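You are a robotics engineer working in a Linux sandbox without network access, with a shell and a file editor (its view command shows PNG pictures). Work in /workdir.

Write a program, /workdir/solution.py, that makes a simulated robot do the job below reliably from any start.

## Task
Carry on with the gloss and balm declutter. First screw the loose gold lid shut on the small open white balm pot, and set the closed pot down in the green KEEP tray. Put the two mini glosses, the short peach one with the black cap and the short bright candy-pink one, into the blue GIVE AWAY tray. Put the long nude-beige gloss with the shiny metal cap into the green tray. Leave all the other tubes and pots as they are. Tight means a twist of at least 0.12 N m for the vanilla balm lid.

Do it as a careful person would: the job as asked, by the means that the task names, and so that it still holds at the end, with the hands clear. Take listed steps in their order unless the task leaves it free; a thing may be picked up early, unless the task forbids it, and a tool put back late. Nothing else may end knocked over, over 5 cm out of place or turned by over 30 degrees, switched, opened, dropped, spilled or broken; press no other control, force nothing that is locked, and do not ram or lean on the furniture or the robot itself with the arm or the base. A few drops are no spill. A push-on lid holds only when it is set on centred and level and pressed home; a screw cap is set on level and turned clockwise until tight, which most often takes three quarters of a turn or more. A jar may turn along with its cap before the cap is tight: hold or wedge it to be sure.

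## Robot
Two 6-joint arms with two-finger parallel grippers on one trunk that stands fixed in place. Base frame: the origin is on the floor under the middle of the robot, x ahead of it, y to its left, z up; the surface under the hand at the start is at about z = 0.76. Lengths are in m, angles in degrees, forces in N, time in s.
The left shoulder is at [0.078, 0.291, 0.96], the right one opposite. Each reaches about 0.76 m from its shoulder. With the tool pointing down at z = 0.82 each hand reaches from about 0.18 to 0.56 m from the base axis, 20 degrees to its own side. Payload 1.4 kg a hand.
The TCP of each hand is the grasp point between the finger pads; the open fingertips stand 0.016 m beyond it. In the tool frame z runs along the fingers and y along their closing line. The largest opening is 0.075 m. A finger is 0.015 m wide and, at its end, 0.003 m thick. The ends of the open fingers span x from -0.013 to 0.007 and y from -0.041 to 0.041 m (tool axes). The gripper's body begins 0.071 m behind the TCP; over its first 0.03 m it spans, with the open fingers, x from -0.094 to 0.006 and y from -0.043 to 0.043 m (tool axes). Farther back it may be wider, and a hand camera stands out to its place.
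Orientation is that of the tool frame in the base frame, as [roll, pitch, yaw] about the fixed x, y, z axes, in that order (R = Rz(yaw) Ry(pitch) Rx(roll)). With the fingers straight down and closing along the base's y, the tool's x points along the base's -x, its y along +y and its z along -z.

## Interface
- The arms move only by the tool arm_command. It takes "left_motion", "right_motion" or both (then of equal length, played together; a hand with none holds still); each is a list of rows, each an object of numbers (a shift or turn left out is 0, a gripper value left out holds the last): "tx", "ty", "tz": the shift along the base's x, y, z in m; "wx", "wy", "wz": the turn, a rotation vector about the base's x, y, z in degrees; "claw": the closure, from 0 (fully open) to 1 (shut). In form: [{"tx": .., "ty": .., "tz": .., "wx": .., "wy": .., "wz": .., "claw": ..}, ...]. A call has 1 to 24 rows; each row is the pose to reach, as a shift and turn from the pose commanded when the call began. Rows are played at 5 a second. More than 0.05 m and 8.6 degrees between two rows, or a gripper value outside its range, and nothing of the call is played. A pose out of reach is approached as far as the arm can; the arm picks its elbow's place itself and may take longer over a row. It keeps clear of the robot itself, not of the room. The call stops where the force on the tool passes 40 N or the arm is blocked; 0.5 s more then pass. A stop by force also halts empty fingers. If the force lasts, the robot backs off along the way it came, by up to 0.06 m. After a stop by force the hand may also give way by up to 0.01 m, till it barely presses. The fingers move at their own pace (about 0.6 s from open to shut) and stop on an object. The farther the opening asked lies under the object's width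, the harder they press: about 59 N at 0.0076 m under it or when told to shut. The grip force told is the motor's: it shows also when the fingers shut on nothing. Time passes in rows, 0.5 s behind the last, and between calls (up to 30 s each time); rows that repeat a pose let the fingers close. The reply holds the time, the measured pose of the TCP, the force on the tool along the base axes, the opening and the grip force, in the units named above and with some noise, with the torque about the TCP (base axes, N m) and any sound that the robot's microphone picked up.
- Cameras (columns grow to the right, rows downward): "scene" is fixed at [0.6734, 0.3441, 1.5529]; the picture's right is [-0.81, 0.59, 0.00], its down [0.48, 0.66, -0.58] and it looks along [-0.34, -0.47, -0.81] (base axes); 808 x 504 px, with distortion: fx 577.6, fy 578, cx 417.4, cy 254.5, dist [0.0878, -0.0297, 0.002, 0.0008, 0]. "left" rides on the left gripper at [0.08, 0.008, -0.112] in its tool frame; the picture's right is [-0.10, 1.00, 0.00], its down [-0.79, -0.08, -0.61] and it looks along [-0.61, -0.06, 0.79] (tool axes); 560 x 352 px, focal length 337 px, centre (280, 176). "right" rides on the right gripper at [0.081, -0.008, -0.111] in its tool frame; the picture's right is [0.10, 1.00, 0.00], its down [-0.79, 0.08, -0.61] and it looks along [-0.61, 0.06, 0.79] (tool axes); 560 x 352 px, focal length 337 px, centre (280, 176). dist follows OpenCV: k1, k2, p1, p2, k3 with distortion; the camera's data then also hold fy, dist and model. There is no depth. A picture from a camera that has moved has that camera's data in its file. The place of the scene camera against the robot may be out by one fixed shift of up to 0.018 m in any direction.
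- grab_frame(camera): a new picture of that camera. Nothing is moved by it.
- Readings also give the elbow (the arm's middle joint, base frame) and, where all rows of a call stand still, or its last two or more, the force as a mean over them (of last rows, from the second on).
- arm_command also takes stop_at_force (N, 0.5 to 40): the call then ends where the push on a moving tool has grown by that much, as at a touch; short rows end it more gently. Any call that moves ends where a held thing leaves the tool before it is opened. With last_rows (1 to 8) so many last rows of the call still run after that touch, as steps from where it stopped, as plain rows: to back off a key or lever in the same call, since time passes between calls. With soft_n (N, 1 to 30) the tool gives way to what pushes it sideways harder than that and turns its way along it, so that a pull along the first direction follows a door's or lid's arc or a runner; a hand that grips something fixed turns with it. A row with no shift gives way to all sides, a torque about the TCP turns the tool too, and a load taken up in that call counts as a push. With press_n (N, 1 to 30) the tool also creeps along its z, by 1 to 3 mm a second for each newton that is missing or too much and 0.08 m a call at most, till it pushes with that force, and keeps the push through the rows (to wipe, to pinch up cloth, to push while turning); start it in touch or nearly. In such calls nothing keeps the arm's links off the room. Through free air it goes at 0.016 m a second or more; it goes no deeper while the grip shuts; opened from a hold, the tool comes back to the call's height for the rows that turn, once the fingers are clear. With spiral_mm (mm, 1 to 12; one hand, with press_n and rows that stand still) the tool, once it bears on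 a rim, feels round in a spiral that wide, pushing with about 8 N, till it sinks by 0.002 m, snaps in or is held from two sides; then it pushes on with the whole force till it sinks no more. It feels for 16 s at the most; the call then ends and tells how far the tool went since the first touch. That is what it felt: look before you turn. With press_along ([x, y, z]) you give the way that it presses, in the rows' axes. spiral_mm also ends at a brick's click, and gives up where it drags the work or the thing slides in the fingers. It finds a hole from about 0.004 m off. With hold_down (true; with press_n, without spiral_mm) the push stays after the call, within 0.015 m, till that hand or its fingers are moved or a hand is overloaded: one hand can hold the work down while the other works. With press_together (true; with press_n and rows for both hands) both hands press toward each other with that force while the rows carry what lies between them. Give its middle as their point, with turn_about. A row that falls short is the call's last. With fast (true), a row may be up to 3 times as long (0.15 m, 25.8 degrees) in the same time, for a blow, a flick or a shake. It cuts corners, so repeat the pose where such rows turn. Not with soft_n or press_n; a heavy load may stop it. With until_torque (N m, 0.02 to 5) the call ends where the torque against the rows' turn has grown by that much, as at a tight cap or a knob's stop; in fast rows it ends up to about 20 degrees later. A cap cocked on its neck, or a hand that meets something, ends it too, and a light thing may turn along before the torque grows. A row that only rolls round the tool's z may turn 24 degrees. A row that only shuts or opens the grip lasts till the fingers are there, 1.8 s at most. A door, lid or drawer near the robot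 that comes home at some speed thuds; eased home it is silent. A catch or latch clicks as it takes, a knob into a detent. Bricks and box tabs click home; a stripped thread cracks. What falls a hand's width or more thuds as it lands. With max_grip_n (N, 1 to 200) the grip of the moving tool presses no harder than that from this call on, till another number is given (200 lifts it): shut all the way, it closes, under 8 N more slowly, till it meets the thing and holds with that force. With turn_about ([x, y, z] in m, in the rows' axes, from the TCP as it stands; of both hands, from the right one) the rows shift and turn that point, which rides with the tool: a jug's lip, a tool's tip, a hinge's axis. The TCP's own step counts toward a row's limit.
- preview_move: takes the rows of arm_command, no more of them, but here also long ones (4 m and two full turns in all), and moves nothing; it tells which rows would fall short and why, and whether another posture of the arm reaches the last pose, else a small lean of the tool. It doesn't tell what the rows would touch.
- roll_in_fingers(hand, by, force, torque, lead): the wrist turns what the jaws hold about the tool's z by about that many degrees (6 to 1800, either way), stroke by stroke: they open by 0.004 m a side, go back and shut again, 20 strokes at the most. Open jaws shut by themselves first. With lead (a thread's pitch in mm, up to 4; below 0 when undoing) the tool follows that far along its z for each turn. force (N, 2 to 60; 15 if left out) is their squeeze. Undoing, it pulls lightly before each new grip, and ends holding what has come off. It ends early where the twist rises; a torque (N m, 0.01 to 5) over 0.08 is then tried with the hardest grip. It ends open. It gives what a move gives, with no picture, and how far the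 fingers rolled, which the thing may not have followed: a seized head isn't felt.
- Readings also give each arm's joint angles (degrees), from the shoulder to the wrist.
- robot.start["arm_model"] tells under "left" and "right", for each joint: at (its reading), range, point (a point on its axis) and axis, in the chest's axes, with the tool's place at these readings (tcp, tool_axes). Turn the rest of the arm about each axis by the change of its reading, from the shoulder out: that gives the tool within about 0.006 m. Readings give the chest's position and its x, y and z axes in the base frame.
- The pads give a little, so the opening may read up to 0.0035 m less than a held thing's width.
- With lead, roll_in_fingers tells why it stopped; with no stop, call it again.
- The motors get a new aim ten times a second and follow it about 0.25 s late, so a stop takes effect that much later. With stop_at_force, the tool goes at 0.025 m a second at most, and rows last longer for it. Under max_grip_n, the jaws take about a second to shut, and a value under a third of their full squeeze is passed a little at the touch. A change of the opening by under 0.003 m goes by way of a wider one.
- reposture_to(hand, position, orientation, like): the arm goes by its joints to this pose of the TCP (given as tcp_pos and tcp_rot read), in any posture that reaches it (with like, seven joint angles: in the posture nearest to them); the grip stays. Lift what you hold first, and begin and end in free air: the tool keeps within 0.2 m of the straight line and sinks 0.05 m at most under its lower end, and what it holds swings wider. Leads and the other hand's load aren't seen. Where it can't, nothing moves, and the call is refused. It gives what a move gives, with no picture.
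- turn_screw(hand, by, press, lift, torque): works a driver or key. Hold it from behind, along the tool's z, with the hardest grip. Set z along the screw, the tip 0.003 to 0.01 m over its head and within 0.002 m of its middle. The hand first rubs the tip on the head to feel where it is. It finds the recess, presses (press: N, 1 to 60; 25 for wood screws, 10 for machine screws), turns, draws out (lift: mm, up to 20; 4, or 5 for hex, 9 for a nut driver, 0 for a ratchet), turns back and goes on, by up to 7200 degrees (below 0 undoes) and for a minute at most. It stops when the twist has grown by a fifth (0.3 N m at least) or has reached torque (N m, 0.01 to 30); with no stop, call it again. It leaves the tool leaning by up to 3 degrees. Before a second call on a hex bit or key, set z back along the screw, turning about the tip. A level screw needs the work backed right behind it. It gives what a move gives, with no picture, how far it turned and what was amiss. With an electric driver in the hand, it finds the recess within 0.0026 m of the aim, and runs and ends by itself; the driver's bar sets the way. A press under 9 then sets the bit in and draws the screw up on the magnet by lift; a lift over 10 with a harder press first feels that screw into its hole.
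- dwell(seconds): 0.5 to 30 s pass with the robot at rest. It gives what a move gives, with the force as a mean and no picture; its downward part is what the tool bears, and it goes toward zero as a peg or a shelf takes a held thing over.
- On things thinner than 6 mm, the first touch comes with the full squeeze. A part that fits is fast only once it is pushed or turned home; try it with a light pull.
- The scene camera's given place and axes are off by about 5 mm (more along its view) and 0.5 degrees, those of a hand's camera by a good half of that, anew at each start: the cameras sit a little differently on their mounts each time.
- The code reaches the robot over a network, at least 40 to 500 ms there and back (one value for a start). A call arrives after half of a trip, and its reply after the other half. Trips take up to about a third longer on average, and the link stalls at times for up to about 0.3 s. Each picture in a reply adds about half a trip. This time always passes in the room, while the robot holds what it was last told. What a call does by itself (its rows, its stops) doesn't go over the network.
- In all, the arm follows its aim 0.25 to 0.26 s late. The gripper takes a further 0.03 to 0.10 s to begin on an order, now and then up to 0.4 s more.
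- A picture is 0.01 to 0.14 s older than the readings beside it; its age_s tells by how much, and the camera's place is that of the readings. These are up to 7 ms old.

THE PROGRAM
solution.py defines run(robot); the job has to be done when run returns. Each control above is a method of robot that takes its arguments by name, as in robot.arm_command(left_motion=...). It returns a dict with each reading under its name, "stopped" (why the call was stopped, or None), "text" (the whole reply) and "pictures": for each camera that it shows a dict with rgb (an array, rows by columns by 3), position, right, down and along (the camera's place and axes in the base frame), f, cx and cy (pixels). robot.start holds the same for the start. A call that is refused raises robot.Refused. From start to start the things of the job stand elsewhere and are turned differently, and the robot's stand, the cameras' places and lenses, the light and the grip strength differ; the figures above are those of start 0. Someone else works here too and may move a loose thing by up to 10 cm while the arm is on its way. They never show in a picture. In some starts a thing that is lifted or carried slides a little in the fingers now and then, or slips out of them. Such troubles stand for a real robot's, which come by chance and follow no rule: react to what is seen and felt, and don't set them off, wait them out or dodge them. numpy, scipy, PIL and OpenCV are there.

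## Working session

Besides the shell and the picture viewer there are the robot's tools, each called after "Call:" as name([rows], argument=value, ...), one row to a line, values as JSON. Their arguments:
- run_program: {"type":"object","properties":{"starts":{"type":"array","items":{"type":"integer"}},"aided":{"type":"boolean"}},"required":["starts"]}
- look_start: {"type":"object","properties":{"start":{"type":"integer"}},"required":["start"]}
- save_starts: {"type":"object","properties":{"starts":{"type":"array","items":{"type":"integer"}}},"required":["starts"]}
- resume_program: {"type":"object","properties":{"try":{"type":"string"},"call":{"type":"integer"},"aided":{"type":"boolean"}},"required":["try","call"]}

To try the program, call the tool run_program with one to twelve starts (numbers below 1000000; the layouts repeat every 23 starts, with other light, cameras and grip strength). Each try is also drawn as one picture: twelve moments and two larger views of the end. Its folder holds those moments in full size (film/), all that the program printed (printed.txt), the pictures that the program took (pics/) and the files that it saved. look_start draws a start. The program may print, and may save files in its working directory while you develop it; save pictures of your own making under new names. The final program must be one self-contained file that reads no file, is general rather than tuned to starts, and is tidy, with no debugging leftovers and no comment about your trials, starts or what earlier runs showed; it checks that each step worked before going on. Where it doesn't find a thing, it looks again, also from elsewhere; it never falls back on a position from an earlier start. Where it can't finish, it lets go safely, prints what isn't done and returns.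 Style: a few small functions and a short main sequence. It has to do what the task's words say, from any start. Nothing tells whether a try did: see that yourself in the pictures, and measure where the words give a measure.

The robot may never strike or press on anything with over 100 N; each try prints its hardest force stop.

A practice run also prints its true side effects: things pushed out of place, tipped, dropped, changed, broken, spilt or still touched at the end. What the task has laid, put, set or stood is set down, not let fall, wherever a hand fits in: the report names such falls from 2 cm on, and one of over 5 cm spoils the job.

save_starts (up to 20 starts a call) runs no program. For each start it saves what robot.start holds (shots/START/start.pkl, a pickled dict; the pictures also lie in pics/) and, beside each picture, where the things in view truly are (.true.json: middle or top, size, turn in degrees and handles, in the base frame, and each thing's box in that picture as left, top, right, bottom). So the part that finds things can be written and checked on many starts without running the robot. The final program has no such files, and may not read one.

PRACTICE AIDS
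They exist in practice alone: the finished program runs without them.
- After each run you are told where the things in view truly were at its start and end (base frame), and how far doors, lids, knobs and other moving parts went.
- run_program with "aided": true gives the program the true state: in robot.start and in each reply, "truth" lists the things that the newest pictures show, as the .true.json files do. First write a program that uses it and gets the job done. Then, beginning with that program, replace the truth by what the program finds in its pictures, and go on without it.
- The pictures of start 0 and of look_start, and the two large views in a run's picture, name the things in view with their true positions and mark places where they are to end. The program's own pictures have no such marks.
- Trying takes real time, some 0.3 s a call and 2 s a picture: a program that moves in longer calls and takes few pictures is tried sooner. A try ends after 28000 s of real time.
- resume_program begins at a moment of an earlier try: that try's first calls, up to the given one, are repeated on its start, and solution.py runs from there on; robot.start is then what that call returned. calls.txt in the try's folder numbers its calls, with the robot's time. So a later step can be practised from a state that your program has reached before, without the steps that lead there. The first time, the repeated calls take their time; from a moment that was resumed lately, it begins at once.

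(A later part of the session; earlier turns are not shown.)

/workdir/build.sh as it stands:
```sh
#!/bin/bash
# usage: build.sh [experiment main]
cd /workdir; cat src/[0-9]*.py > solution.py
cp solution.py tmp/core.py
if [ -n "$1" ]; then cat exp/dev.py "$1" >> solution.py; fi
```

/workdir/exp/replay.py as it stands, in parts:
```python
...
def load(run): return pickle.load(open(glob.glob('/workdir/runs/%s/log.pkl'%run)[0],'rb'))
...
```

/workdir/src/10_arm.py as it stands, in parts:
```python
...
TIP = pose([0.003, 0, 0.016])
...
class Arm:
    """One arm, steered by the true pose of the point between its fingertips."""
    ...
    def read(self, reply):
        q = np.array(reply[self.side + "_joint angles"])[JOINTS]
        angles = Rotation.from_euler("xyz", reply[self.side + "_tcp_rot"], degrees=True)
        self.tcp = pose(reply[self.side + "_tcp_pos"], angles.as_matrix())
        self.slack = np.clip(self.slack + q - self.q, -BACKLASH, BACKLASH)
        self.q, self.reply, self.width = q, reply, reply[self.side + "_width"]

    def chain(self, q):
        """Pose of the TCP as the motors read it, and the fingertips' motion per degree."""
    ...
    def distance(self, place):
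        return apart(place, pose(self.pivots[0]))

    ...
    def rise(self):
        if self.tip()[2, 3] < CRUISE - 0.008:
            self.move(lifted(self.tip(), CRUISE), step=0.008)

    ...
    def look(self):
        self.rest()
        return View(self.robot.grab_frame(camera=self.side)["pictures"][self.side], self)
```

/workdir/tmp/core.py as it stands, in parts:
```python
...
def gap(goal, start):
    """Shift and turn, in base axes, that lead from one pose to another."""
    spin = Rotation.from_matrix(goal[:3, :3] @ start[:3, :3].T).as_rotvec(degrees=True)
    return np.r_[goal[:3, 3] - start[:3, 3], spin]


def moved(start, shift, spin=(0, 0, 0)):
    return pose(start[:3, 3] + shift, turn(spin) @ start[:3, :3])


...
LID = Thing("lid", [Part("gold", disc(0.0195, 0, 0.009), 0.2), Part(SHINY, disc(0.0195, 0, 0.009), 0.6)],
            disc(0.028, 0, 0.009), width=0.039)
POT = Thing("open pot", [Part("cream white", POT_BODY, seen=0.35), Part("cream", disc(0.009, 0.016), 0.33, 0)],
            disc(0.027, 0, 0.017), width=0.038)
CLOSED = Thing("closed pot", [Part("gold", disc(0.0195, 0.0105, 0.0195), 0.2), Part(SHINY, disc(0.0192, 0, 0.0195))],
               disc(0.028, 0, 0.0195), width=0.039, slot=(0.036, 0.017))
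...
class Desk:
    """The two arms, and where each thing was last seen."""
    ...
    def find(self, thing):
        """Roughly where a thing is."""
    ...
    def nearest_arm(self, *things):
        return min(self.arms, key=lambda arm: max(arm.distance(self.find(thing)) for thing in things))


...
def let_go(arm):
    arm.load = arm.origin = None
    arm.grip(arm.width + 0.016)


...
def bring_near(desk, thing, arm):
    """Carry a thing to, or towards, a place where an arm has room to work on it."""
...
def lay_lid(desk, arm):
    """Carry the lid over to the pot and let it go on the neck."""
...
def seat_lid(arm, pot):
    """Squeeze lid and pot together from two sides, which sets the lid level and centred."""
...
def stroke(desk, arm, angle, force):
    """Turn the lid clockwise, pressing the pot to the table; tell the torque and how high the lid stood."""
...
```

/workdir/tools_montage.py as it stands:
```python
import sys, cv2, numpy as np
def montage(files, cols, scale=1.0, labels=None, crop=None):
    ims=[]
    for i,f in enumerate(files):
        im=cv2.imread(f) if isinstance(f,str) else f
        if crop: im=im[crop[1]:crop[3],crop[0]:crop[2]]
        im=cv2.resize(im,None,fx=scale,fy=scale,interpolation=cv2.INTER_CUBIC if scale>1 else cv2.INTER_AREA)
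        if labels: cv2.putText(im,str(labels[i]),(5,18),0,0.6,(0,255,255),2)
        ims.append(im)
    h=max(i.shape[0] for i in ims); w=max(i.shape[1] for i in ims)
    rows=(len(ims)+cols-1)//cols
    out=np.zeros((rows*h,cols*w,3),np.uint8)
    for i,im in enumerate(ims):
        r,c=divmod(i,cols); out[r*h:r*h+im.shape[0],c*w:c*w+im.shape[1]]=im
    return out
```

```bash
cd /workdir && cat src/60_lid* src/70_main* exp/full.py exp/dev.py
```

```text
# ---------------------------------------------------------------- the lid

# Angle and pressing force of the strokes: four run the lid down, the short ones tighten it.
STROKES = [(90, 22)] * 4 + [(40, 35)] * 5
TIGHT = 0.15  # N m, with a margin
SHUT = 0.0112  # the lid's lower edge is higher till it is screwed down


def round_lid(arm, pot, height, yaw):
    return hand(pot[:3, 3] + UP * height, arm.bearing(pot) + yaw, 8)


def lay_lid(desk, arm):
    """Carry the lid over to the pot and let it go on the neck."""
    def over(place, height):
        return end_pose(arm, LID, moved(place, UP * height), grip)

    view, expected = desk.inspect(arm, LID), desk.find(POT)
    grip = plan(arm, LID, desk.places[LID], expected, view)[1]
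    pick(desk, arm, LID, grip)
    desk.watch(arm, POT, lambda place: over(place, 0.037) @ pose([-0.018, 0, 0]), 0.006)
    pot = desk.places[POT]
    if apart(pot, expected) > 0.04:
        raise Setback("the pot has been moved")
    arm.move(over(pot, 0.021), step=0.004)
    arm.settle(over(pot, 0.021))
    arm.move(over(pot, 0.015), step=0.003)
    del desk.places[LID], desk.places[POT]
    desk.note(CLOSED, pot)
    let_go(arm)
    arm.rise()


def seat_lid(arm, pot):
    """Squeeze lid and pot together from two sides, which sets the lid level and centred."""
    arm.travel(round_lid(arm, pot, 0.024, -45))
    for yaw in (-45, 45):
        goal = round_lid(arm, pot, 0.005, yaw)
        arm.move(goal, step=0.004)
        arm.settle(goal, 0.002, 0.0015)
        arm.grip(0)
        arm.grip(LID.width + 0.016)


def lid_height(view, pot):
    """Height of the lid's lower edge over the table."""
    gold, body = (np.cumsum(score, axis=1) for score in (2 * view.share("gold") - view.clear, view.score(SHINY)))

    def loss(x):
        return -sum(covered(sums, view.project(disc(0.0195, low, x[2] + 0.009) + pot[:3, 3] + [*x[:2], 0]))
                    for sums, low in [(gold, x[2]), (body, 0)])

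    options = {"initial_simplex": 0.012 * UP + 0.002 * (np.eye(4, 3) - 0.3), "xatol": 5e-5, "fatol": np.inf}
    return minimize(loss, np.zeros(3), method="Nelder-Mead", options=options).x[2]


def stroke(desk, arm, angle, force):
    """Turn the lid clockwise, pressing the pot to the table; tell the torque and how high the lid stood."""
    arm.move(round_lid(arm, desk.places[CLOSED], 0.0155, angle / 2), step=0.004)
    view = arm.look()
    desk.note(CLOSED, detect([view], CLOSED, desk.places[CLOSED]))
    close_jaws(arm, LID, round_lid(arm, desk.places[CLOSED], 0.0155, angle / 2))
    torque = arm.twist(-angle, force)
    desk.note(CLOSED, pose(arm.tip()[:3, 3]))
    let_go(arm)
    return torque, lid_height(view, desk.places[CLOSED])


def close_pot(desk):
    """Bring the pot one step nearer to being shut; tell whether its lid is tight."""
    if CLOSED not in desk.places:
        desk.find(POT)
        arm = desk.nearest_arm(LID)
        bring_near(desk, POT, arm)
        if arm.distance(desk.places[POT]) > CLOSE_BY + 0.03:
            return False
        lay_lid(desk, arm)
    arm = desk.take(desk.nearest_arm(CLOSED))
    seat_lid(arm, desk.places[CLOSED])
    firm = 0
    for angle, force in STROKES:
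        torque, height = stroke(desk, arm, angle, force)
        firm += force == STROKES[-1][1] and torque > TIGHT and 0.006 < height < SHUT
        if firm == 2:
            break
    arm.rise()
    return firm == 2


# ---------------------------------------------------------------- the job

ATTEMPTS = 8
STOWING = [(CLOSED, KEEP), (PEACH, GIVE), (PINK, GIVE), (NUDE, KEEP)]


def recover(desk):
    """Put back what a hand still holds, come clear of the table, and look from another side next."""
    desk.views = []
    for arm in desk.arms:
        arm.habit = {0: 35, 35: -35, -35: 0}[arm.habit]
        if arm.origin is not None and arm.width > 0.005:
            with suppress(Setback):
                set_down(arm, arm.origin)
        if not arm.parked:
            with suppress(Setback):
                let_go(arm)
                arm.rise()


def achieve(step, desk, *things):
    """Repeat a step till it finds its work done."""
    for _ in range(ATTEMPTS):
        try:
            if step(desk, *things):
                return True
        except Setback as setback:
            print("Trying again:", setback)
            recover(desk)
    return False


def run(robot):
    desk = Desk(robot)
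    if not achieve(close_pot, desk):
        print("Not done: the lid is not tight on the balm pot.")
    stowed = [job for job in STOWING if achieve(stow, desk, *job)]
    for thing, tray in STOWING:
        if (thing, tray) not in stowed or not achieve(stow, desk, thing, tray):
            print(f"Not done: the {thing.name} is not in the {tray.name}.")
    with suppress(Setback):
        desk.take(None)
def rel():
    T=ROBOT.truth
    return (T['vanilla balm pot']['yaw']-T['vanilla balm lid']['yaw'])%360 if T else 0
OUT=[]
_twist=Arm.twist
def twist(self,angle,force):
    z=self.tip()[2,3]-TABLE; r0=rel(); t=_twist(self,angle,force); r=[x for x in ROBOT.log if x[0]=='arm_command'][-2][2]
    OUT.append('r%d z%.1f F%.0f T%.2f'%(r0,1000*z,r[self.side+'_force'][2],t)); return t
Arm.twist=twist
_lh=lid_height
def lid_height(v,p):
    h=_lh(v,p); OUT.append('h%.1f|'%(1000*h)); return h
_pick=pick
def pick(desk,arm,thing,grip):
    OUT.append('[%d %s %s %d]'%(ROBOT.n,thing.name.split()[0],arm.side[0],grip[1])); ROBOT.mark('pick',thing=thing.name); _pick(desk,arm,thing,grip)
_recover=recover
def recover(desk):
    OUT.append('[%d !]'%ROBOT.n); _recover(desk)
_run=run
@logged
def run(robot):
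    try: _run(robot)
    finally: print(*OUT,'r%d'%rel())
import pickle, time
np.set_printoptions(precision=2, suppress=True, linewidth=200)
class Logged:
    def __init__(s, robot):
        s.r=robot; s.start=robot.start; s.Refused=robot.Refused; s.log=[('start',{},robot.start)]; s.truth={}; s.n=0
        s.keep(robot.start)
    def keep(s,rep):
        for x in rep.get('truth',[]):
            if 'centre' in x: s.truth[x['name']]=x
    def __getattr__(s,name):
        def f(**kw):
            rep=getattr(s.r,name)(**kw); s.n+=1; s.log.append((name,kw,rep)); s.keep(rep); return rep
        return f
    def mark(s,tag,**kw): s.log.append(('mark:'+tag,kw,{}))
    def save(s): pickle.dump(s.log,open('log.pkl','wb'))
def logged(main):
    def run(robot):
        global ROBOT
        ROBOT=r=Logged(robot)
        try: main(r)
        except Exception as e:
            import traceback; print('CRASH',repr(e),[(f.name,f.lineno) for f in traceback.extract_tb(e.__traceback__)])
        finally: r.save()
    return run
MM=np.array([1000,1000,1000,1,1,1])
_calibrate=calibrate
def calibrate(arm,views):
    _calibrate(arm,views); ROBOT.mark('calib',side=arm.side,error=arm.error)
_note=Desk.note
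def note(self,thing,place):
    ROBOT.mark('note',thing=thing.name,place=place); _note(self,thing,place)
Desk.note=note
_look=Arm.look
def look(self):
    ROBOT.mark('look',load=self.load); return _look(self)
Arm.look=look
```

View /workdir/start0/pics/000_scene.png

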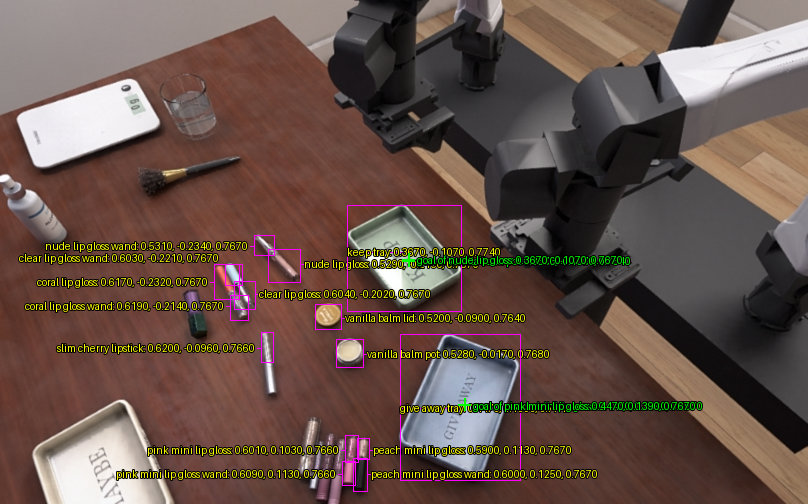

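```bash
cd /workdir && ls; ls exp; ls runs 2>/dev/null | tail -30; cat exp/show.py; cat exp/strokes.py; cat exp/replay.py; df -h . | tail -1
```

```text
build.sh
exp
pics
runs
shots
solution.py
src
start0
tmp
tools_montage.py
ba.py
data.py
dev.py
e1.py
e2.py
e3.py
e4.py
e5.py
evaldet.py
fills.py
fitmodel.py
full.py
gauge.py
golds.py
iktest.py
intray.py
kin.py
lib0.py
lib1.py
lidlib.py
localz.py
mkstate.py
redetect.py
replay.py
rooms.py
rough.py
samples.py
samples2.py
settles.py
show.py
strokes.py
017_start4
018_start13
018_start16
018_start3
019_start13
019_start16
019_start3
019_start9
020_start13
020_start16
020_start3
021_start4
022_start13
022_start9
023_start13
023_start16
024_start13
024_start16
025_start13
026_start13
027_start13
027_start16
028_start1
028_start18
028_start21
028_start5
028_start6
028_start7
029_start10
029_start13
# show.py run:from-to ...   (call numbers; "!" = failed looks only)
from replay import *
ims=[]
for a in sys.argv[1:]:
    run,_,sel=a.partition(':')
    for i,tag,v,T in replay(run):
        if sel=='!': ok=any(p is None for _,p,_ in tag.get('notes',[]))
        elif sel: lo,hi=map(int,sel.split('-')); ok=lo<=tag['call']<=hi
        else: ok='notes' in tag
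        if ok: ims.append(pic(run,tag,v))
ims=ims[:16]; n=len(ims)
cv2.imwrite('/workdir/tmp/m.png',montage(ims,2 if n<=4 else 3 if n<=9 else 4,1.0 if n<=9 else 0.8)); print(n)
from replay import *
def strokes(run,maxn=99):
    log=load(run)
    class R: start=log[0][2]
    arms={s:Arm(R,s) for s in ('left','right')}
    for n,kw,r in log:
        if n=='mark:calib': arms[kw['side']].error=kw['error']
    H=[]
    for n,kw,r in log:
        if n in('arm_command','dwell'):
            for s,a in arms.items():
                if s+'_motion' in kw:
                    a.read(r); H.append((len(kw[s+'_motion']),a.posture(a.tip()),a.width,r[s+'_force'],r[s+'_torque']))
    k=0
    for i,h in enumerate(H):
        if h[0]==23 and h[2]<0.04 and H[i-1][0]==6 and H[i-1][3][2]>4 and k<maxn:
            k+=1; w=H[i-2:i+2]
            print('z',np.array([1000*(x[1][2]-TABLE) for x in w]).round(1),'lean',np.array([x[1][4] for x in w]).round(1),'roll',np.array([x[1][5] for x in w]).round(1),'F',h[3],'Tz',h[4][2],'d',np.round(1000*(w[2][1]-w[0][1])[:2]))
if __name__=='__main__':
    for run in sys.argv[1:]: print(run); strokes(run,11)
import pickle,sys,numpy as np,glob,cv2
np.set_printoptions(precision=2,suppress=True,linewidth=220)
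sys.path.insert(0,'/workdir/tmp'); sys.path.insert(0,'/workdir')
from core import *
import core
from tools_montage import montage
THINGS={t.name:t for t in vars(core).values() if isinstance(t,Thing)}
def load(run): return pickle.load(open(glob.glob('/workdir/runs/%s/log.pkl'%run)[0],'rb'))
def replay(run):
    """yield (index, tag, view, truth) for each picture, with the final calibration of its arm"""
    log=load(run)
    class R: start=log[0][2]
    arms={s:Arm(R,s) for s in ('left','right')}
    for n,kw,r in log:
        if n=='mark:calib': arms[kw['side']].error=kw['error']
    truth={}; tag={}; out=[]; calls=0; known={}
    for i,(n,kw,r) in enumerate(log):
        for t in r.get('truth',[]):
            if 'centre' in t: truth[t['name']]=t
        if n=='mark:look': tag=kw
        if n=='mark:note':
            if out: out[-1][1].setdefault('notes',[]).append((kw['thing'],kw['place'],known.get(kw['thing'])))
            known[kw['thing']]=kw['place']
        if not n.startswith(('mark','start')): calls+=1
        if n=='dwell':
            for a in arms.values(): a.read(r)
        if n in('arm_command','reposture_to'):
            for s,a in arms.items():
                if s+'_motion' in kw or kw.get('hand')==s: a.read(r)
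        if n=='grab_frame':
            c=kw['camera']
            if c in arms: arms[c].load=tag.get('load')
            out.append((i,dict(tag,camera=c,call=calls),View(r['pictures'][c],arms.get(c)),dict(truth))); tag={}
    return out
def bgr(v): return np.ascontiguousarray(np.uint8(np.clip(v.rgb[...,::-1],0,255)))
def draw(im,v,th,p,col):
    if p is not None and (transform(np.linalg.inv(v.camera)@p,th.halo)[:,2]>0.02).all():
        for _,c,*_ in th.parts: cv2.polylines(im,[cv2.convexHull(np.int32(16*v.project(transform(p,c))))],True,col,1,cv2.LINE_AA,4)
def pic(run,tag,v):
    im=bgr(v); names=[]
    for name,p,before in tag.get('notes',[]):
        draw(im,v,THINGS[name],before,(0,160,255)); draw(im,v,THINGS[name],p,(0,255,0)); names.append(name.split()[0]+('' if p is not None else '!'))
    cv2.putText(im,'%s #%d %s'%(run,tag['call'],' '.join(names)),(5,340),0,0.6,(0,255,255),2); return cv2.resize(im,(560,352))
/dev/vda        252G  3.7G   78G   5% /
```

```bash
cd /workdir && cat exp/e5.py; for r in runs/029_start10 runs/029_start13 runs/028_start1 runs/028_start5; do echo $r; cat $r/printed.txt | head -30; done; ls runs/029_start10; 
```

```text
def rel(arm):
    arm.look(); T=ROBOT.truth; return (T['vanilla balm pot']['yaw']-T['vanilla balm lid']['yaw'])%360
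@logged
def run(robot):
    desk=Desk(robot); desk.find(POT); arm=desk.nearest_arm(LID)
    while True:
        bring_near(desk,POT,arm)
        if arm.distance(desk.places[POT])<0.4: break
    lay_lid(desk,arm); out='%s %.2f laid r%d'%(arm.side,arm.distance(desk.places[CLOSED]),rel(arm))
    seat_lid(arm,desk.places[CLOSED]); out+=' seated r%d'%rel(arm)
    for ang,f in [(90,22)]*3+[(55,22),(30,10),(30,14),(30,18),(30,22),(30,25),(30,28),(30,31),(30,34),(30,37),(-30,37)]:
        try:
            t,h=stroke(desk,arm,ang,f); r=[x for x in ROBOT.log if x[0]=='arm_command'][-3][2]
            out+=' | F%.0f T%.2f r%d'%(r[arm.side+'_force'][2],t,rel(arm))
        except Setback as e: out+=str(e)[:60]; recover(desk); break
    print(out); arm.rise()
runs/029_start10
right 0.37 laid r94 seated r95 | F21 T0.09 r183 | F22 T0.05 r271 | F22 T0.04 r359 | F22 T0.04 r50 | F10 T0.08 r73 | F14 T0.10 r77 | F18 T0.10 r80 | F23 T0.18 r83 | F24 T0.16 r86 | F27 T0.18 r87 | F28 T0.24 r89 | F32 T0.23 r96 | F36 T0.17 r95 | F37 T0.13 r84
runs/029_start13
right 0.37 laid r222 seated r224 | F21 T0.08 r311 | F20 T0.13 r38 | F20 T0.09 r125 | F22 T0.15 r177 | F9 T0.09 r202 | F13 T0.05 r218 | F17 T0.09 r222 | F21 T0.12 r225 | F22 T0.17 r226 | F25 T0.17 r228 | F28 T0.11 r228 | F31 T0.13 r231 | F34 T0.13 r234 | F34 T0.16 r234
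runs/028_start1
[63 open r 24] [91 lid r 0] r18 z15.5 F21 T0.03 h12.0| r106 z14.4 F22 T0.09 h11.3| r194 z15.4 F23 T0.03 h10.8| r282 z14.5 F23 T0.14 h10.2| r5 z15.6 F34 T0.18 h9.7| r18 z14.9 F35 T0.18 h9.4| [211 closed r 0] [253 peach l 28] [289 pink l 32] [333 nude r 0] r18
runs/028_start5
[64 open r 16] [95 lid r 0] r18 z15.9 F21 T0.07 h12.1| r104 z16.1 F22 T0.12 h11.4| r192 z15.4 F21 T0.14 h11.1| r279 z16.5 F20 T0.19 h10.1| r1 z15.2 F33 T0.20 h9.5| r15 z15.6 F33 T0.23 h9.5| [207 closed r 0] [247 peach l 28] [282 pink l 28] [317 nude r 0] r18
calls.txt
film
film.png
log.pkl
pics
printed.txt
solution.py
```

```bash
cd /workdir/exp && cat > lagt.py <<'E'
# torque from the joints' lag for each stroke
from replay import *
def strokes(run):
    log=load(run)
    class R: start=log[0][2]
    arms={s:Arm(R,s) for s in ('left','right')}
    out=[]
    for n,kw,r in log:
        if n=='mark:calib': arms[kw['side']].error=kw['error']
        if n=='reposture_to': a=arms[kw['hand']]; a.aim=a.q; a.read(r)
        if n=='dwell':
            for a in arms.values(): a.read(r)
        if n=='arm_command':
            for s,a in arms.items():
                if s+'_motion' in kw:
                    row=kw[s+'_motion'][-1]; g=moved(a.chain(a.aim)[0],[row[k] for k in('tx','ty','tz')],[row[k] for k in('wx','wy','wz')])
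                    q=a.aim
                    for _ in range(30):
                        t,J=a.chain(q); m=gap(g@TIP,t@TIP); st=np.linalg.lstsq(J,m,rcond=None)[0]; q=q+st/max(1,abs(st).max()/20)
                        if abs(st).max()<1e-5: break
                    a.aim=q; q0=a.q; a.read(r)
                    out.append(dict(side=s,n=len(kw[s+'_motion']),lag=a.aim-a.q,dq=a.q-q0,q=a.q,w=a.width,F=np.array(r[s+'_force']),T=np.array(r[s+'_torque']),J=a.chain(a.q)[1],text=r['text']))
    return out
if __name__=='__main__':
  for run in sys.argv[1:]:
    H=strokes(run); print(run)
    for i,h in enumerate(H):
        if h['n']==23 and h['w']<0.04 and H[i-1]['n']==6 and H[i-1]['F'][2]>4:
            back=[x for x in H[i+1:i+5] if x['dq'][5]*h['dq'][5]<0 and abs(x['dq'][5])>15]
            print('F',h['F'],'T',h['T'],'lag',h['lag'],'dq6 %.0f'%h['dq'][5],'| back',*(['lag6 %.2f Tz %.2f'%(back[0]['lag'][5],back[0]['T'][2])] if back else []))
E
python3 lagt.py 029_start10 029_start13 028_start1 028_start5
```

```text
029_start10
F [ 0.3  1.1 21.4] T [ 0.08 -0.03  0.09] lag [ 0.01  5.49  3.03 -1.64  1.72  0.97] dq6 84 | back lag6 -0.62 Tz -0.07
F [-0.7 -1.4 22. ] T [0.16 0.08 0.05] lag [-0.02  5.6   2.92 -1.63  1.37  0.85] dq6 84 | back lag6 -0.38 Tz -0.06
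F [ 2.   0.8 22.2] T [0.16 0.02 0.04] lag [-0.07  5.48  3.02 -1.35  1.45  0.62] dq6 85 | back lag6 -0.37 Tz -0.04
F [-0.3  0.9 22.3] T [ 0.09 -0.09  0.04] lag [-0.37  5.33  2.99 -2.17  1.12  0.95] dq6 51 | back lag6 -0.45 Tz -0.07
F [-1.5 -1.3  9.7] T [0.12 0.   0.08] lag [-0.12  2.47  1.26 -1.05  0.76  1.2 ] dq6 27 | back lag6 -0.09 Tz -0.10
F [ 1.5  1.9 13.7] T [0.06 0.04 0.1 ] lag [-0.25  3.52  1.81 -1.59  0.83  1.02] dq6 27 | back lag6 -0.47 Tz -0.09
F [-0.1 -0.9 18.2] T [ 0.21 -0.07  0.1 ] lag [-0.28  4.47  2.23 -2.27  0.75  1.49] dq6 27 | back lag6 -0.40 Tz -0.08
F [-2.6 -2.  22.6] T [ 0.19 -0.14  0.18] lag [-0.23  5.39  2.73 -2.57  0.72  1.55] dq6 27 | back lag6 -0.65 Tz -0.03
F [ 0.6 -0.2 24. ] T [ 0.22 -0.06  0.16] lag [-0.24  6.07  3.31 -2.91  0.89  1.46] dq6 27 | back lag6 -0.38 Tz 0.04
F [-0.6 -0.6 27.4] T [ 0.21 -0.14  0.18] lag [-0.23  6.71  3.49 -3.41  1.32  1.44] dq6 27 | back lag6 -0.41 Tz -0.05
F [-1.6 -0.2 28.2] T [ 0.24 -0.26  0.24] lag [-0.31  7.24  3.89 -4.16  0.9   1.81] dq6 26 | back lag6 -0.37 Tz -0.06
F [-2.2 -0.9 32.3] T [ 0.36 -0.24  0.23] lag [-0.47  8.06  4.32 -4.93  1.13  1.73] dq6 26 | back lag6 -0.64 Tz -0.04
F [-1.  -0.4 36.5] T [ 0.33 -0.2   0.17] lag [-0.46  8.83  4.77 -5.24  1.54  1.8 ] dq6 26 | back
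F [ 0.2  0.3 36.9] T [ 0.11 -0.26 -0.13] lag [ 0.28  8.77  5.13 -5.78 -0.53 -1.61] dq6 -27 | back
029_start13
F [ 2.8 -0.1 21. ] T [0.03 0.26 0.08] lag [-0.06  5.65  3.8   1.66  1.85  0.2 ] dq6 84 | back lag6 -0.54 Tz -0.04
F [ 4.  -1.9 20. ] T [0.11 0.25 0.13] lag [-0.07  5.55  3.85  1.39  1.63  0.22] dq6 84 | back lag6 -0.16 Tz -0.04
F [ 3.7  0.6 19.5] T [0.09 0.35 0.09] lag [-0.01  5.59  3.65  1.59  1.56  0.05] dq6 84 | back lag6 -0.55 Tz -0.02
F [ 0.4  0.  21.8] T [0.07 0.2  0.15] lag [-0.19  5.75  3.49  1.61  1.59  0.14] dq6 51 | back lag6 -0.01 Tz -0.08
F [-0.8  0.2  9.4] T [-0.07  0.03  0.09] lag [-0.08  2.4   1.71  0.4   0.33  0.53] dq6 28 | back lag6 -0.15 Tz -0.07
F [ 0.3  1.4 12.8] T [-0.04 -0.03  0.05] lag [-0.27  3.35  2.46  0.09  1.11  0.83] dq6 27 | back lag6 -0.30 Tz -0.02
F [-0.7 -0.9 16.8] T [0.04 0.12 0.09] lag [-0.44  4.67  2.39  0.43  1.    0.71] dq6 27 | back lag6 -0.38 Tz -0.06
F [ 2.4  1.2 20.8] T [0.   0.11 0.12] lag [-0.34  5.41  3.39  0.36  1.49  0.64] dq6 27 | back lag6 -0.30 Tz -0.03
F [ 3.2  1.3 22.5] T [-0.2   0.16  0.17] lag [-0.52  6.05  3.48  0.44  1.55  0.67] dq6 27 | back lag6 -0.13 Tz -0.05
F [ 1.1  1.6 25.1] T [-0.17  0.11  0.17] lag [-0.42  6.69  3.68  0.51  1.81  1.05] dq6 26 | back lag6 -0.37 Tz -0.01
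F [ 2.9  2.1 28.5] T [-0.1   0.11  0.11] lag [-0.34  6.79  4.62  0.55  1.98  0.96] dq6 27 | back lag6 -0.42 Tz -0.05
F [ 2.4  1.3 30.8] T [-0.13  0.14  0.13] lag [-0.32  7.17  4.86  0.74  2.08  0.99] dq6 26 | back lag6 -0.38 Tz -0.04
F [-0.4  1.4 34.1] T [0.01 0.21 0.13] lag [-0.52  8.11  5.22 -0.32  2.25  1.02] dq6 26 | back
F [ 2.  -0.8 33.8] T [-0.07  0.27 -0.16] lag [ 0.38  7.82  5.22  0.94 -0.07 -1.49] dq6 -26 | back
028_start1
F [ 1.5 -0.4 21.3] T [0.16 0.09 0.03] lag [ 0.17  4.95  3.25 -1.01  0.78  0.73] dq6 84 | back lag6 -0.43 Tz -0.08
F [ 1.2 -0.2 22.1] T [0.22 0.03 0.09] lag [-0.03  4.82  3.28 -0.81  0.58  0.7 ] dq6 84 | back lag6 -0.25 Tz -0.10
F [ 0.2 -1.5 22.6] T [0.13 0.03 0.03] lag [-0.    4.88  3.09 -0.9   1.03  0.58] dq6 84 | back lag6 -0.56 Tz -0.03
F [ 1.1 -0.1 22.8] T [ 0.18 -0.07  0.14] lag [-0.27  4.58  3.52 -1.45  0.86  1.33] dq6 83 | back lag6 -0.12 Tz -0.06
F [-0.6 -0.5 34. ] T [ 0.15 -0.04  0.18] lag [-0.25  7.59  4.73 -3.59  0.15  1.87] dq6 36 | back lag6 -0.40 Tz -0.02
F [-1.5 -1.2 34.6] T [0.14 0.   0.18] lag [-0.19  7.77  4.56 -2.65  0.29  2.01] dq6 35 | back lag6 -0.43 Tz -0.05
028_start5
F [ 1.1  1.4 21.1] T [0.05 0.22 0.07] lag [-0.17  5.61  3.83  1.12  1.69  0.36] dq6 84 | back lag6 -0.49 Tz -0.04
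F [ 1.9  2.2 21.6] T [-0.09  0.11  0.12] lag [-0.03  5.64  3.76  1.14  1.98  0.37] dq6 84 | back lag6 -0.60 Tz -0.06
F [ 2.7  3.  21.3] T [-0.09  0.31  0.14] lag [-0.22  5.47  3.77  1.2   1.87  0.23] dq6 84 | back lag6 -0.35 Tz -0.06
F [ 1.4  0.8 20.2] T [0.02 0.1  0.19] lag [-0.21  5.37  3.89  1.01  2.23  0.8 ] dq6 84 | back lag6 -0.42 Tz -0.03
F [ 2.5  2.  33. ] T [0.03 0.1  0.2 ] lag [-0.65  8.62  5.62 -0.67  2.31  1.33] dq6 36 | back lag6 -0.48 Tz -0.03
F [ 1.4  2.9 33.3] T [0.02 0.11 0.23] lag [-0.75  8.45  5.46 -0.67  2.43  0.91] dq6 36 | back lag6 -0.29 Tz 0.00
```

```bash
cd /workdir && for r in runs/027* runs/028*; do echo $r; cat $r/printed.txt | head -30; done; cd exp; python3 - <<'E'
from replay import *
log=load('028_start1')
for n,kw,r in log[::-1]:
    if r.get('truth'):
        for t in r['truth']:
            if 'vanilla' in t['name']: print(t)
        print('--'); 
        if any('vanilla' in t['name'] for t in r['truth']): break
print([r for n,kw,r in log if n=='arm_command'][150]['text'])
E
```

```text
runs/027_start13
Trying again: the nude gloss is not to be seen
Trying again: the nude gloss is not to be seen
Trying again: the nude gloss is not to be seen
Trying again: the nude gloss is not to be seen
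Trying again: the nude gloss is not to be seen
Trying again: the nude gloss is not to be seen
Trying again: the nude gloss is not to be seen
Not done: the nude gloss is not in the green tray.
[64 open r 16] [91 lid r 0] r46 z15.6 F21 T0.08 h12.5| r132 z14.3 F20 T0.14 h11.9| r219 z15.4 F20 T0.09 h11.4| r307 z15.6 F22 T0.11 h10.8| r29 z15.3 F34 T0.21 h10.1| r40 z14.9 F33 T0.24 h10.3| [233 closed r 0] [267 peach l 28] [303 pink l 32] [339 nude r 0] [372 !] [436 !] [500 !] [565 !] [631 !] [697 !] [760 !] r40
runs/027_start16
[67 open l 20] [90 lid l 20] r147 z14.4 F22 T-0.06 h11.4| r235 z15.9 F21 T0.04 h10.8| r322 z16.8 F22 T0.07 h10.5| r50 z15.3 F22 T0.10 h9.9| r134 z15.8 F34 T0.16 h8.6| r147 z15.2 F35 T0.20 h8.9| [215 closed l 0] [255 peach l 24] [289 pink l 28] [330 nude r 0] r147
runs/028_start1
[63 open r 24] [91 lid r 0] r18 z15.5 F21 T0.03 h12.0| r106 z14.4 F22 T0.09 h11.3| r194 z15.4 F23 T0.03 h10.8| r282 z14.5 F23 T0.14 h10.2| r5 z15.6 F34 T0.18 h9.7| r18 z14.9 F35 T0.18 h9.4| [211 closed r 0] [253 peach l 28] [289 pink l 32] [333 nude r 0] r18
runs/028_start18
Trying again: the closed pot is not to be seen
[66 open l 16] [91 lid r 20] r9 z15.9 F22 T0.02 h11.8| r96 z16.0 F21 T0.05 h11.1| r184 z15.5 F22 T0.04 h10.5| r272 z14.8 F21 T0.18 h10.0| r356 z15.0 F35 T0.16 h9.4| r9 z14.3 F35 T0.19 h9.6| [212 closed r 0] [253 peach l 20] [293 pink l 24] [329 nude r 0] [371 !] r9
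runs/028_start21
Trying again: the green tray is not to be seen
Trying again: the green tray is not to be seen
Trying again: the green tray is not to be seen
Trying again: the green tray is not to be seen
Trying again: the green tray is not to be seen
Trying again: the green tray is not to be seen
Trying again: the green tray is not to be seen
Trying again: the green tray is not to be seen
Not done: the closed pot is not in the green tray.
[66 open r 28] [96 lid r 16] r194 z15.4 F22 T0.09 h12.0| r281 z14.8 F21 T0.05 h11.3| r9 z15.9 F21 T0.09 h10.7| r96 z15.1 F21 T0.14 h10.0| r177 z14.7 F32 T0.22 h9.5| r194 z15.9 F33 T0.29 h9.3| [214 closed r 0] [234 !] [307 closed r 0] [327 !] [400 closed r 0] [420 !] [490 closed r 0] [511 !] [583 closed r 0] [604 !] [677 closed r 0] [697 !] [768 closed r 0] [787 !] [858 closed r 0] [880 !] [956 peach l 28] [992 pink l 28] [1031 nude r 0] r194
runs/028_start5
[64 open r 16] [95 lid r 0] r18 z15.9 F21 T0.07 h12.1| r104 z16.1 F22 T0.12 h11.4| r192 z15.4 F21 T0.14 h11.1| r279 z16.5 F20 T0.19 h10.1| r1 z15.2 F33 T0.20 h9.5| r15 z15.6 F33 T0.23 h9.5| [207 closed r 0] [247 peach l 28] [282 pink l 28] [317 nude r 0] r18
runs/028_start6
Trying again: the green tray is not to be seen
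[65 open l 8] [89 lid l 24] r225 z14.9 F21 T0.06 h11.4| r312 z15.2 F23 T0.05 h10.8| r40 z16.1 F22 T-0.03 h10.2| r128 z16.2 F22 T0.10 h9.5| r212 z15.9 F35 T0.18 h9.2| r225 z15.7 F34 T0.17 h8.8| [214 closed l 0] [234 !] [309 closed l 0] [351 peach l 28] [387 pink l 32] [429 nude r 0] r225
runs/028_start7
Trying again: the green tray is not to be seen
[64 open l 4] [92 lid r 16] r66 z16.2 F20 T0.06 h12.1| r152 z16.1 F21 T0.10 h11.4| r240 z14.7 F22 T0.13 h10.6| r327 z14.4 F23 T0.24 h10.1| r49 z15.1 F32 T0.22 h9.5| r66 z16.3 F34 T0.26 h9.2| [219 !] [283 closed r 0] [317 peach l 28] [350 pink l 32] [383 nude r 0] r65
{'name': 'vanilla balm pot', 'centre': [0.369, -0.026, 0.772], 'size': [0.038, 0.038, 0.017], 'yaw': -42.0, 'tilt': 0, 'foot_top_z': [0.764, 0.781]}
{'name': 'vanilla balm lid', 'centre': [0.369, -0.026, 0.779], 'size': [0.039, 0.039, 0.009], 'yaw': -60.0, 'tilt': 0, 'foot_top_z': [0.775, 0.784]}
--
time: 470.1
left_tcp_pos: [0.2414, 0.4048, 0.9692]
left_tcp_rot: [178.7, -0.2, 178.1]
left_force: [0.6, 0.2, 0.6]
left_torque: [0.0, -0.02, 0.0]
left_width: 0.075
left_grip_force: 0.0
left_joint angles: [-23.8, -5.6, 0.0, 112.4, 72.8, 91.3, -25.7]
left_elbow: [0.0553, 0.3005, 1.2233]
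right_tcp_pos: [0.2402, -0.4069, 0.9653]
right_tcp_rot: [-178.6, -0.8, -176.1]
right_force: [-1.2, 2.7, -1.4]
right_torque: [-0.03, -0.03, -0.03]
right_width: 0.0745
right_grip_force: 0.1
right_joint angles: [-23.8, -5.3, 0.0, 113.2, 72.2, 91.6, -27.7]
right_elbow: [0.0533, -0.2992, 1.2255]
right joints allow a turn about the tool's z of: [160.0, -90.0]
chest position: [0.0002, -0.0002, 0.96]
chest axes: [[1.0, 0.0, 0.0], [0.0, 1.0, 0.0], [0.0, 0.0, 1.0]]
```

```bash
cd /workdir && cat > exp/e6.py <<'E'
CLOSE_BY=0.335
def rel(arm):
    arm.look(); T=ROBOT.truth; return (T['vanilla balm pot']['yaw']-T['vanilla balm lid']['yaw'])%360
UT=None
_send=Arm.send
def send(self,aims,opening=None,**o):
    if UT and len(aims)==23 and self.width<0.04: o['until_torque']=UT
    _send(self,aims,opening,**o)
Arm.send=send
@logged
def run(robot):
    global UT
    desk=Desk(robot); desk.find(POT); arm=desk.nearest_arm(LID)
    while True:
        bring_near(desk,POT,arm)
        if arm.distance(desk.places[POT])<0.4: break
    lay_lid(desk,arm); out='%s %.2f laid r%d'%(arm.side,arm.distance(desk.places[CLOSED]),rel(arm))
    seat_lid(arm,desk.places[CLOSED]); r0=rel(arm); out+=' seated r%d'%r0
    for ang,f,UT in [(90,22,0)]*4+[(30,f,0) for f in (26,29,32,34,36,38,38)]+[(30,36,u) for u in (0.2,0.17,0.14,0.12,0.10,0.08,0.06)]:
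        try:
            t,h=stroke(desk,arm,ang,f); r=[x for x in ROBOT.log if x[0]=='arm_command'][-3][2]
            out+=' | F%.0f r%d'%(r[arm.side+'_force'][2],(rel(arm)-r0+180)%360-180)+(' u%.2f no'%UT if UT else '')
        except Setback as e:
            out+=' u%s '%UT+str(e)[:80]; let_go(arm)
            if UT: break
    print(out); arm.rise()
E
./build.sh exp/e6.py
```

```text
(no output)
```

Call:
run_program(starts=[13,5,16], aided=true)

```text
start 13: the program ran to its end; ended at 634 s after 298 calls; force stops 0; side effects: none; picture: runs/030_start13/film.png
truly, at the start (base frame, m): vanilla balm pot middle [0.478, 0.041, 0.768], turned -144.0 degrees; keep tray top [0.331, -0.088, 0.764], turned 104.0 degrees; peach mini lip gloss middle [0.59, 0.163, 0.767], turned -39.0 degrees; give away tray middle [0.352, 0.268, 0.774], turned -90.0 degrees; pink mini lip gloss middle [0.601, 0.154, 0.766], turned -39.0 degrees; nude lip gloss middle [0.529, -0.165, 0.767], turned -174.0 degrees; keep tray middle [0.331, -0.088, 0.774], turned 104.0 degrees; vanilla balm lid middle [0.52, -0.04, 0.764], turned -90.0 degrees; nude lip gloss wand middle [0.531, -0.184, 0.767], turned -174.0 degrees; peach mini lip gloss wand middle [0.6, 0.175, 0.767], turned -39.0 degrees; dusty rose lip gloss middle [0.619, 0.153, 0.767], turned -40.0 degrees; pink mini lip gloss wand middle [0.609, 0.163, 0.766], turned -39.0 degrees; plum lip gloss middle [0.627, 0.139, 0.767], turned -40.0 degrees; pearl lip oil middle [0.636, 0.108, 0.769], turned -40.0 degrees; slim lilac lip gloss middle [0.641, 0.136, 0.765], turned -41.0 degrees; dusty rose lip gloss wand middle [0.63, 0.166, 0.767], turned -40.0 degrees
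truly, at the end (base frame, m): vanilla balm pot middle [0.353, -0.228, 0.768], turned -19.0 degrees; keep tray top [0.331, -0.088, 0.764], turned 104.0 degrees; peach mini lip gloss middle [0.59, 0.163, 0.767], turned -39.0 degrees; give away tray middle [0.352, 0.268, 0.774], turned -90.0 degrees; pink mini lip gloss middle [0.601, 0.154, 0.766], turned -39.0 degrees; nude lip gloss middle [0.529, -0.165, 0.767], turned -174.0 degrees; keep tray middle [0.331, -0.088, 0.774], turned 104.0 degrees; vanilla balm lid middle [0.353, -0.228, 0.775], turned -40.0 degrees; nude lip gloss wand middle [0.531, -0.184, 0.767], turned -174.0 degrees; clear lip gloss wand middle [0.603, -0.171, 0.767], turned 176.0 degrees; clear lip gloss middle [0.604, -0.152, 0.767], turned 176.0 degrees; coral lip gloss middle [0.617, -0.182, 0.767], turned -4.0 degrees; coral lip gloss wand middle [0.619, -0.163, 0.767], turned -4.0 degrees; makeup brush middle [0.56, -0.44, 0.776], turned -10.0 degrees; slim cherry lipstick middle [0.62, -0.046, 0.766], turned -22.0 degrees; orchid shimmer lip gloss middle [0.675, -0.171, 0.771], turned -14.0 degrees
right 0.33 laid r25 seated r25 | F22 r87 | F21 r174 | F21 r-100 | F21 r-17 | F24 r-13 | F27 r-10 | F28 r-10 | F30 r-10 | F32 r-8 | F34 r-5 | F36 r-5 u0.2 stopped in row 3 (right hand): the torque grew by the amount asked; the commande

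start 5: the program ran to its end; ended at 625 s after 308 calls; force stops 0; side effects: none; picture: runs/030_start5/film.png
truly, at the start (base frame, m): vanilla balm pot middle [0.486, 0.009, 0.768], turned -150.0 degrees; keep tray top [0.382, -0.317, 0.764], turned -72.0 degrees; peach mini lip gloss middle [0.59, 0.113, 0.767], turned -39.0 degrees; give away tray middle [0.477, 0.153, 0.774], turned -109.0 degrees; pink mini lip gloss middle [0.601, 0.103, 0.766], turned -39.0 degrees; nude lip gloss middle [0.529, -0.215, 0.767], turned -174.0 degrees; keep tray middle [0.382, -0.317, 0.774], turned -72.0 degrees; vanilla balm lid middle [0.52, -0.09, 0.764], turned -90.0 degrees; nude lip gloss wand middle [0.531, -0.234, 0.767], turned -174.0 degrees; swatch tile middle [0.58, 0.405, 0.763], turned -87.0 degrees; clear lip gloss middle [0.604, -0.202, 0.767], turned 176.0 degrees; clear lip gloss wand middle [0.603, -0.221, 0.767], turned 176.0 degrees; coral lip gloss wand middle [0.619, -0.214, 0.767], turned -4.0 degrees; slim cherry lipstick middle [0.62, -0.096, 0.766], turned -22.0 degrees; coral lip gloss middle [0.617, -0.232, 0.767], turned -4.0 degrees; slim cherry lipstick cap middle [0.638, -0.051, 0.766], turned -22.0 degrees
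truly, at the end (base frame, m): vanilla balm pot middle [0.292, -0.104, 0.768], turned 31.0 degrees; keep tray top [0.382, -0.317, 0.764], turned -72.0 degrees; peach mini lip gloss middle [0.59, 0.113, 0.767], turned -39.0 degrees; give away tray middle [0.414, 0.222, 0.774], turned -106.0 degrees; pink mini lip gloss middle [0.601, 0.103, 0.766], turned -39.0 degrees; nude lip gloss middle [0.529, -0.215, 0.767], turned -174.0 degrees; keep tray middle [0.382, -0.317, 0.774], turned -72.0 degrees; vanilla balm lid middle [0.292, -0.104, 0.775], turned 11.0 degrees; nude lip gloss wand middle [0.531, -0.234, 0.767], turned -174.0 degrees; clear lip gloss middle [0.604, -0.202, 0.767], turned 176.0 degrees; slim cherry lipstick middle [0.62, -0.096, 0.766], turned -22.0 degrees; clear lip gloss wand middle [0.603, -0.221, 0.767], turned 176.0 degrees; coral lip gloss wand middle [0.619, -0.214, 0.767], turned -4.0 degrees; coral lip gloss middle [0.617, -0.232, 0.767], turned -4.0 degrees; slim cherry lipstick cap middle [0.638, -0.051, 0.766], turned -22.0 degrees; pearl lip oil middle [0.636, 0.058, 0.769], turned -40.0 degrees
right 0.33 laid r21 seated r21 | F21 r87 | F21 r175 | F20 r-97 | F21 r-15 | F25 r-12 | F27 r-10 | F29 r-9 | F32 r-5 u0 right hand out of reach, approached as far as the arm can u0 right hand out of reach, approached as far as the arm can u0 right hand out of reach, approached as far as the arm can u0.2 stopped in row 7 (right hand): the torque grew by the amount asked; the commande

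start 16: the program ran to its end; ended at 561 s after 299 calls; force stops 0; side effects: none; picture: runs/030_start16/film.png
truly, at the start (base frame, m): vanilla balm pot middle [0.567, 0.13, 0.768], turned 69.0 degrees; keep tray top [0.317, -0.056, 0.764], turned 119.0 degrees; peach mini lip gloss middle [0.59, 0.213, 0.767], turned -39.0 degrees; give away tray middle [0.386, 0.332, 0.774], turned 48.0 degrees; pink mini lip gloss middle [0.601, 0.204, 0.766], turned -39.0 degrees; nude lip gloss middle [0.529, -0.115, 0.767], turned -174.0 degrees; keep tray middle [0.317, -0.056, 0.774], turned 119.0 degrees; vanilla balm lid middle [0.52, 0.01, 0.764], turned -90.0 degrees; nude lip gloss wand middle [0.531, -0.134, 0.767], turned -174.0 degrees; peach mini lip gloss wand middle [0.6, 0.225, 0.767], turned -39.0 degrees; dusty rose lip gloss middle [0.619, 0.203, 0.767], turned -40.0 degrees; pink mini lip gloss wand middle [0.609, 0.213, 0.766], turned -39.0 degrees; plum lip gloss middle [0.627, 0.189, 0.767], turned -40.0 degrees; pearl lip oil middle [0.636, 0.158, 0.769], turned -40.0 degrees; clear lip gloss middle [0.604, -0.102, 0.767], turned 176.0 degrees; slim lilac lip gloss middle [0.641, 0.186, 0.765], turned -41.0 degrees
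truly, at the end (base frame, m): vanilla balm pot middle [0.362, 0.153, 0.768], turned -142.0 degrees; keep tray top [0.317, -0.056, 0.764], turned 119.0 degrees; peach mini lip gloss middle [0.59, 0.213, 0.767], turned -39.0 degrees; give away tray middle [0.386, 0.332, 0.774], turned 48.0 degrees; pink mini lip gloss middle [0.601, 0.204, 0.766], turned -39.0 degrees; nude lip gloss middle [0.529, -0.115, 0.767], turned -174.0 degrees; keep tray middle [0.317, -0.056, 0.774], turned 119.0 degrees; vanilla balm lid middle [0.362, 0.153, 0.775], turned 73.0 degrees; peach mini lip gloss wand middle [0.6, 0.225, 0.767], turned -39.0 degrees; dusty rose lip gloss middle [0.619, 0.203, 0.767], turned -40.0 degrees; pink mini lip gloss wand middle [0.609, 0.213, 0.766], turned -39.0 degrees; plum lip gloss middle [0.627, 0.189, 0.767], turned -40.0 degrees; pearl lip oil middle [0.636, 0.158, 0.769], turned -40.0 degrees; slim lilac lip gloss middle [0.641, 0.186, 0.765], turned -41.0 degrees; dusty rose lip gloss wand middle [0.63, 0.216, 0.767], turned -40.0 degrees; plum lip gloss wand middle [0.638, 0.201, 0.767], turned -40.0 degrees
left 0.33 laid r145 seated r145 | F22 r87 | F20 r175 | F22 r-97 | F22 r-13 | F26 r-10 | F27 r-7 | F30 r-6 | F32 r0 | F34 r0 | F36 r0 | F38 r0 u0.2 stopped in row 6 (left hand): the torque grew by the amount asked; the commanded
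```

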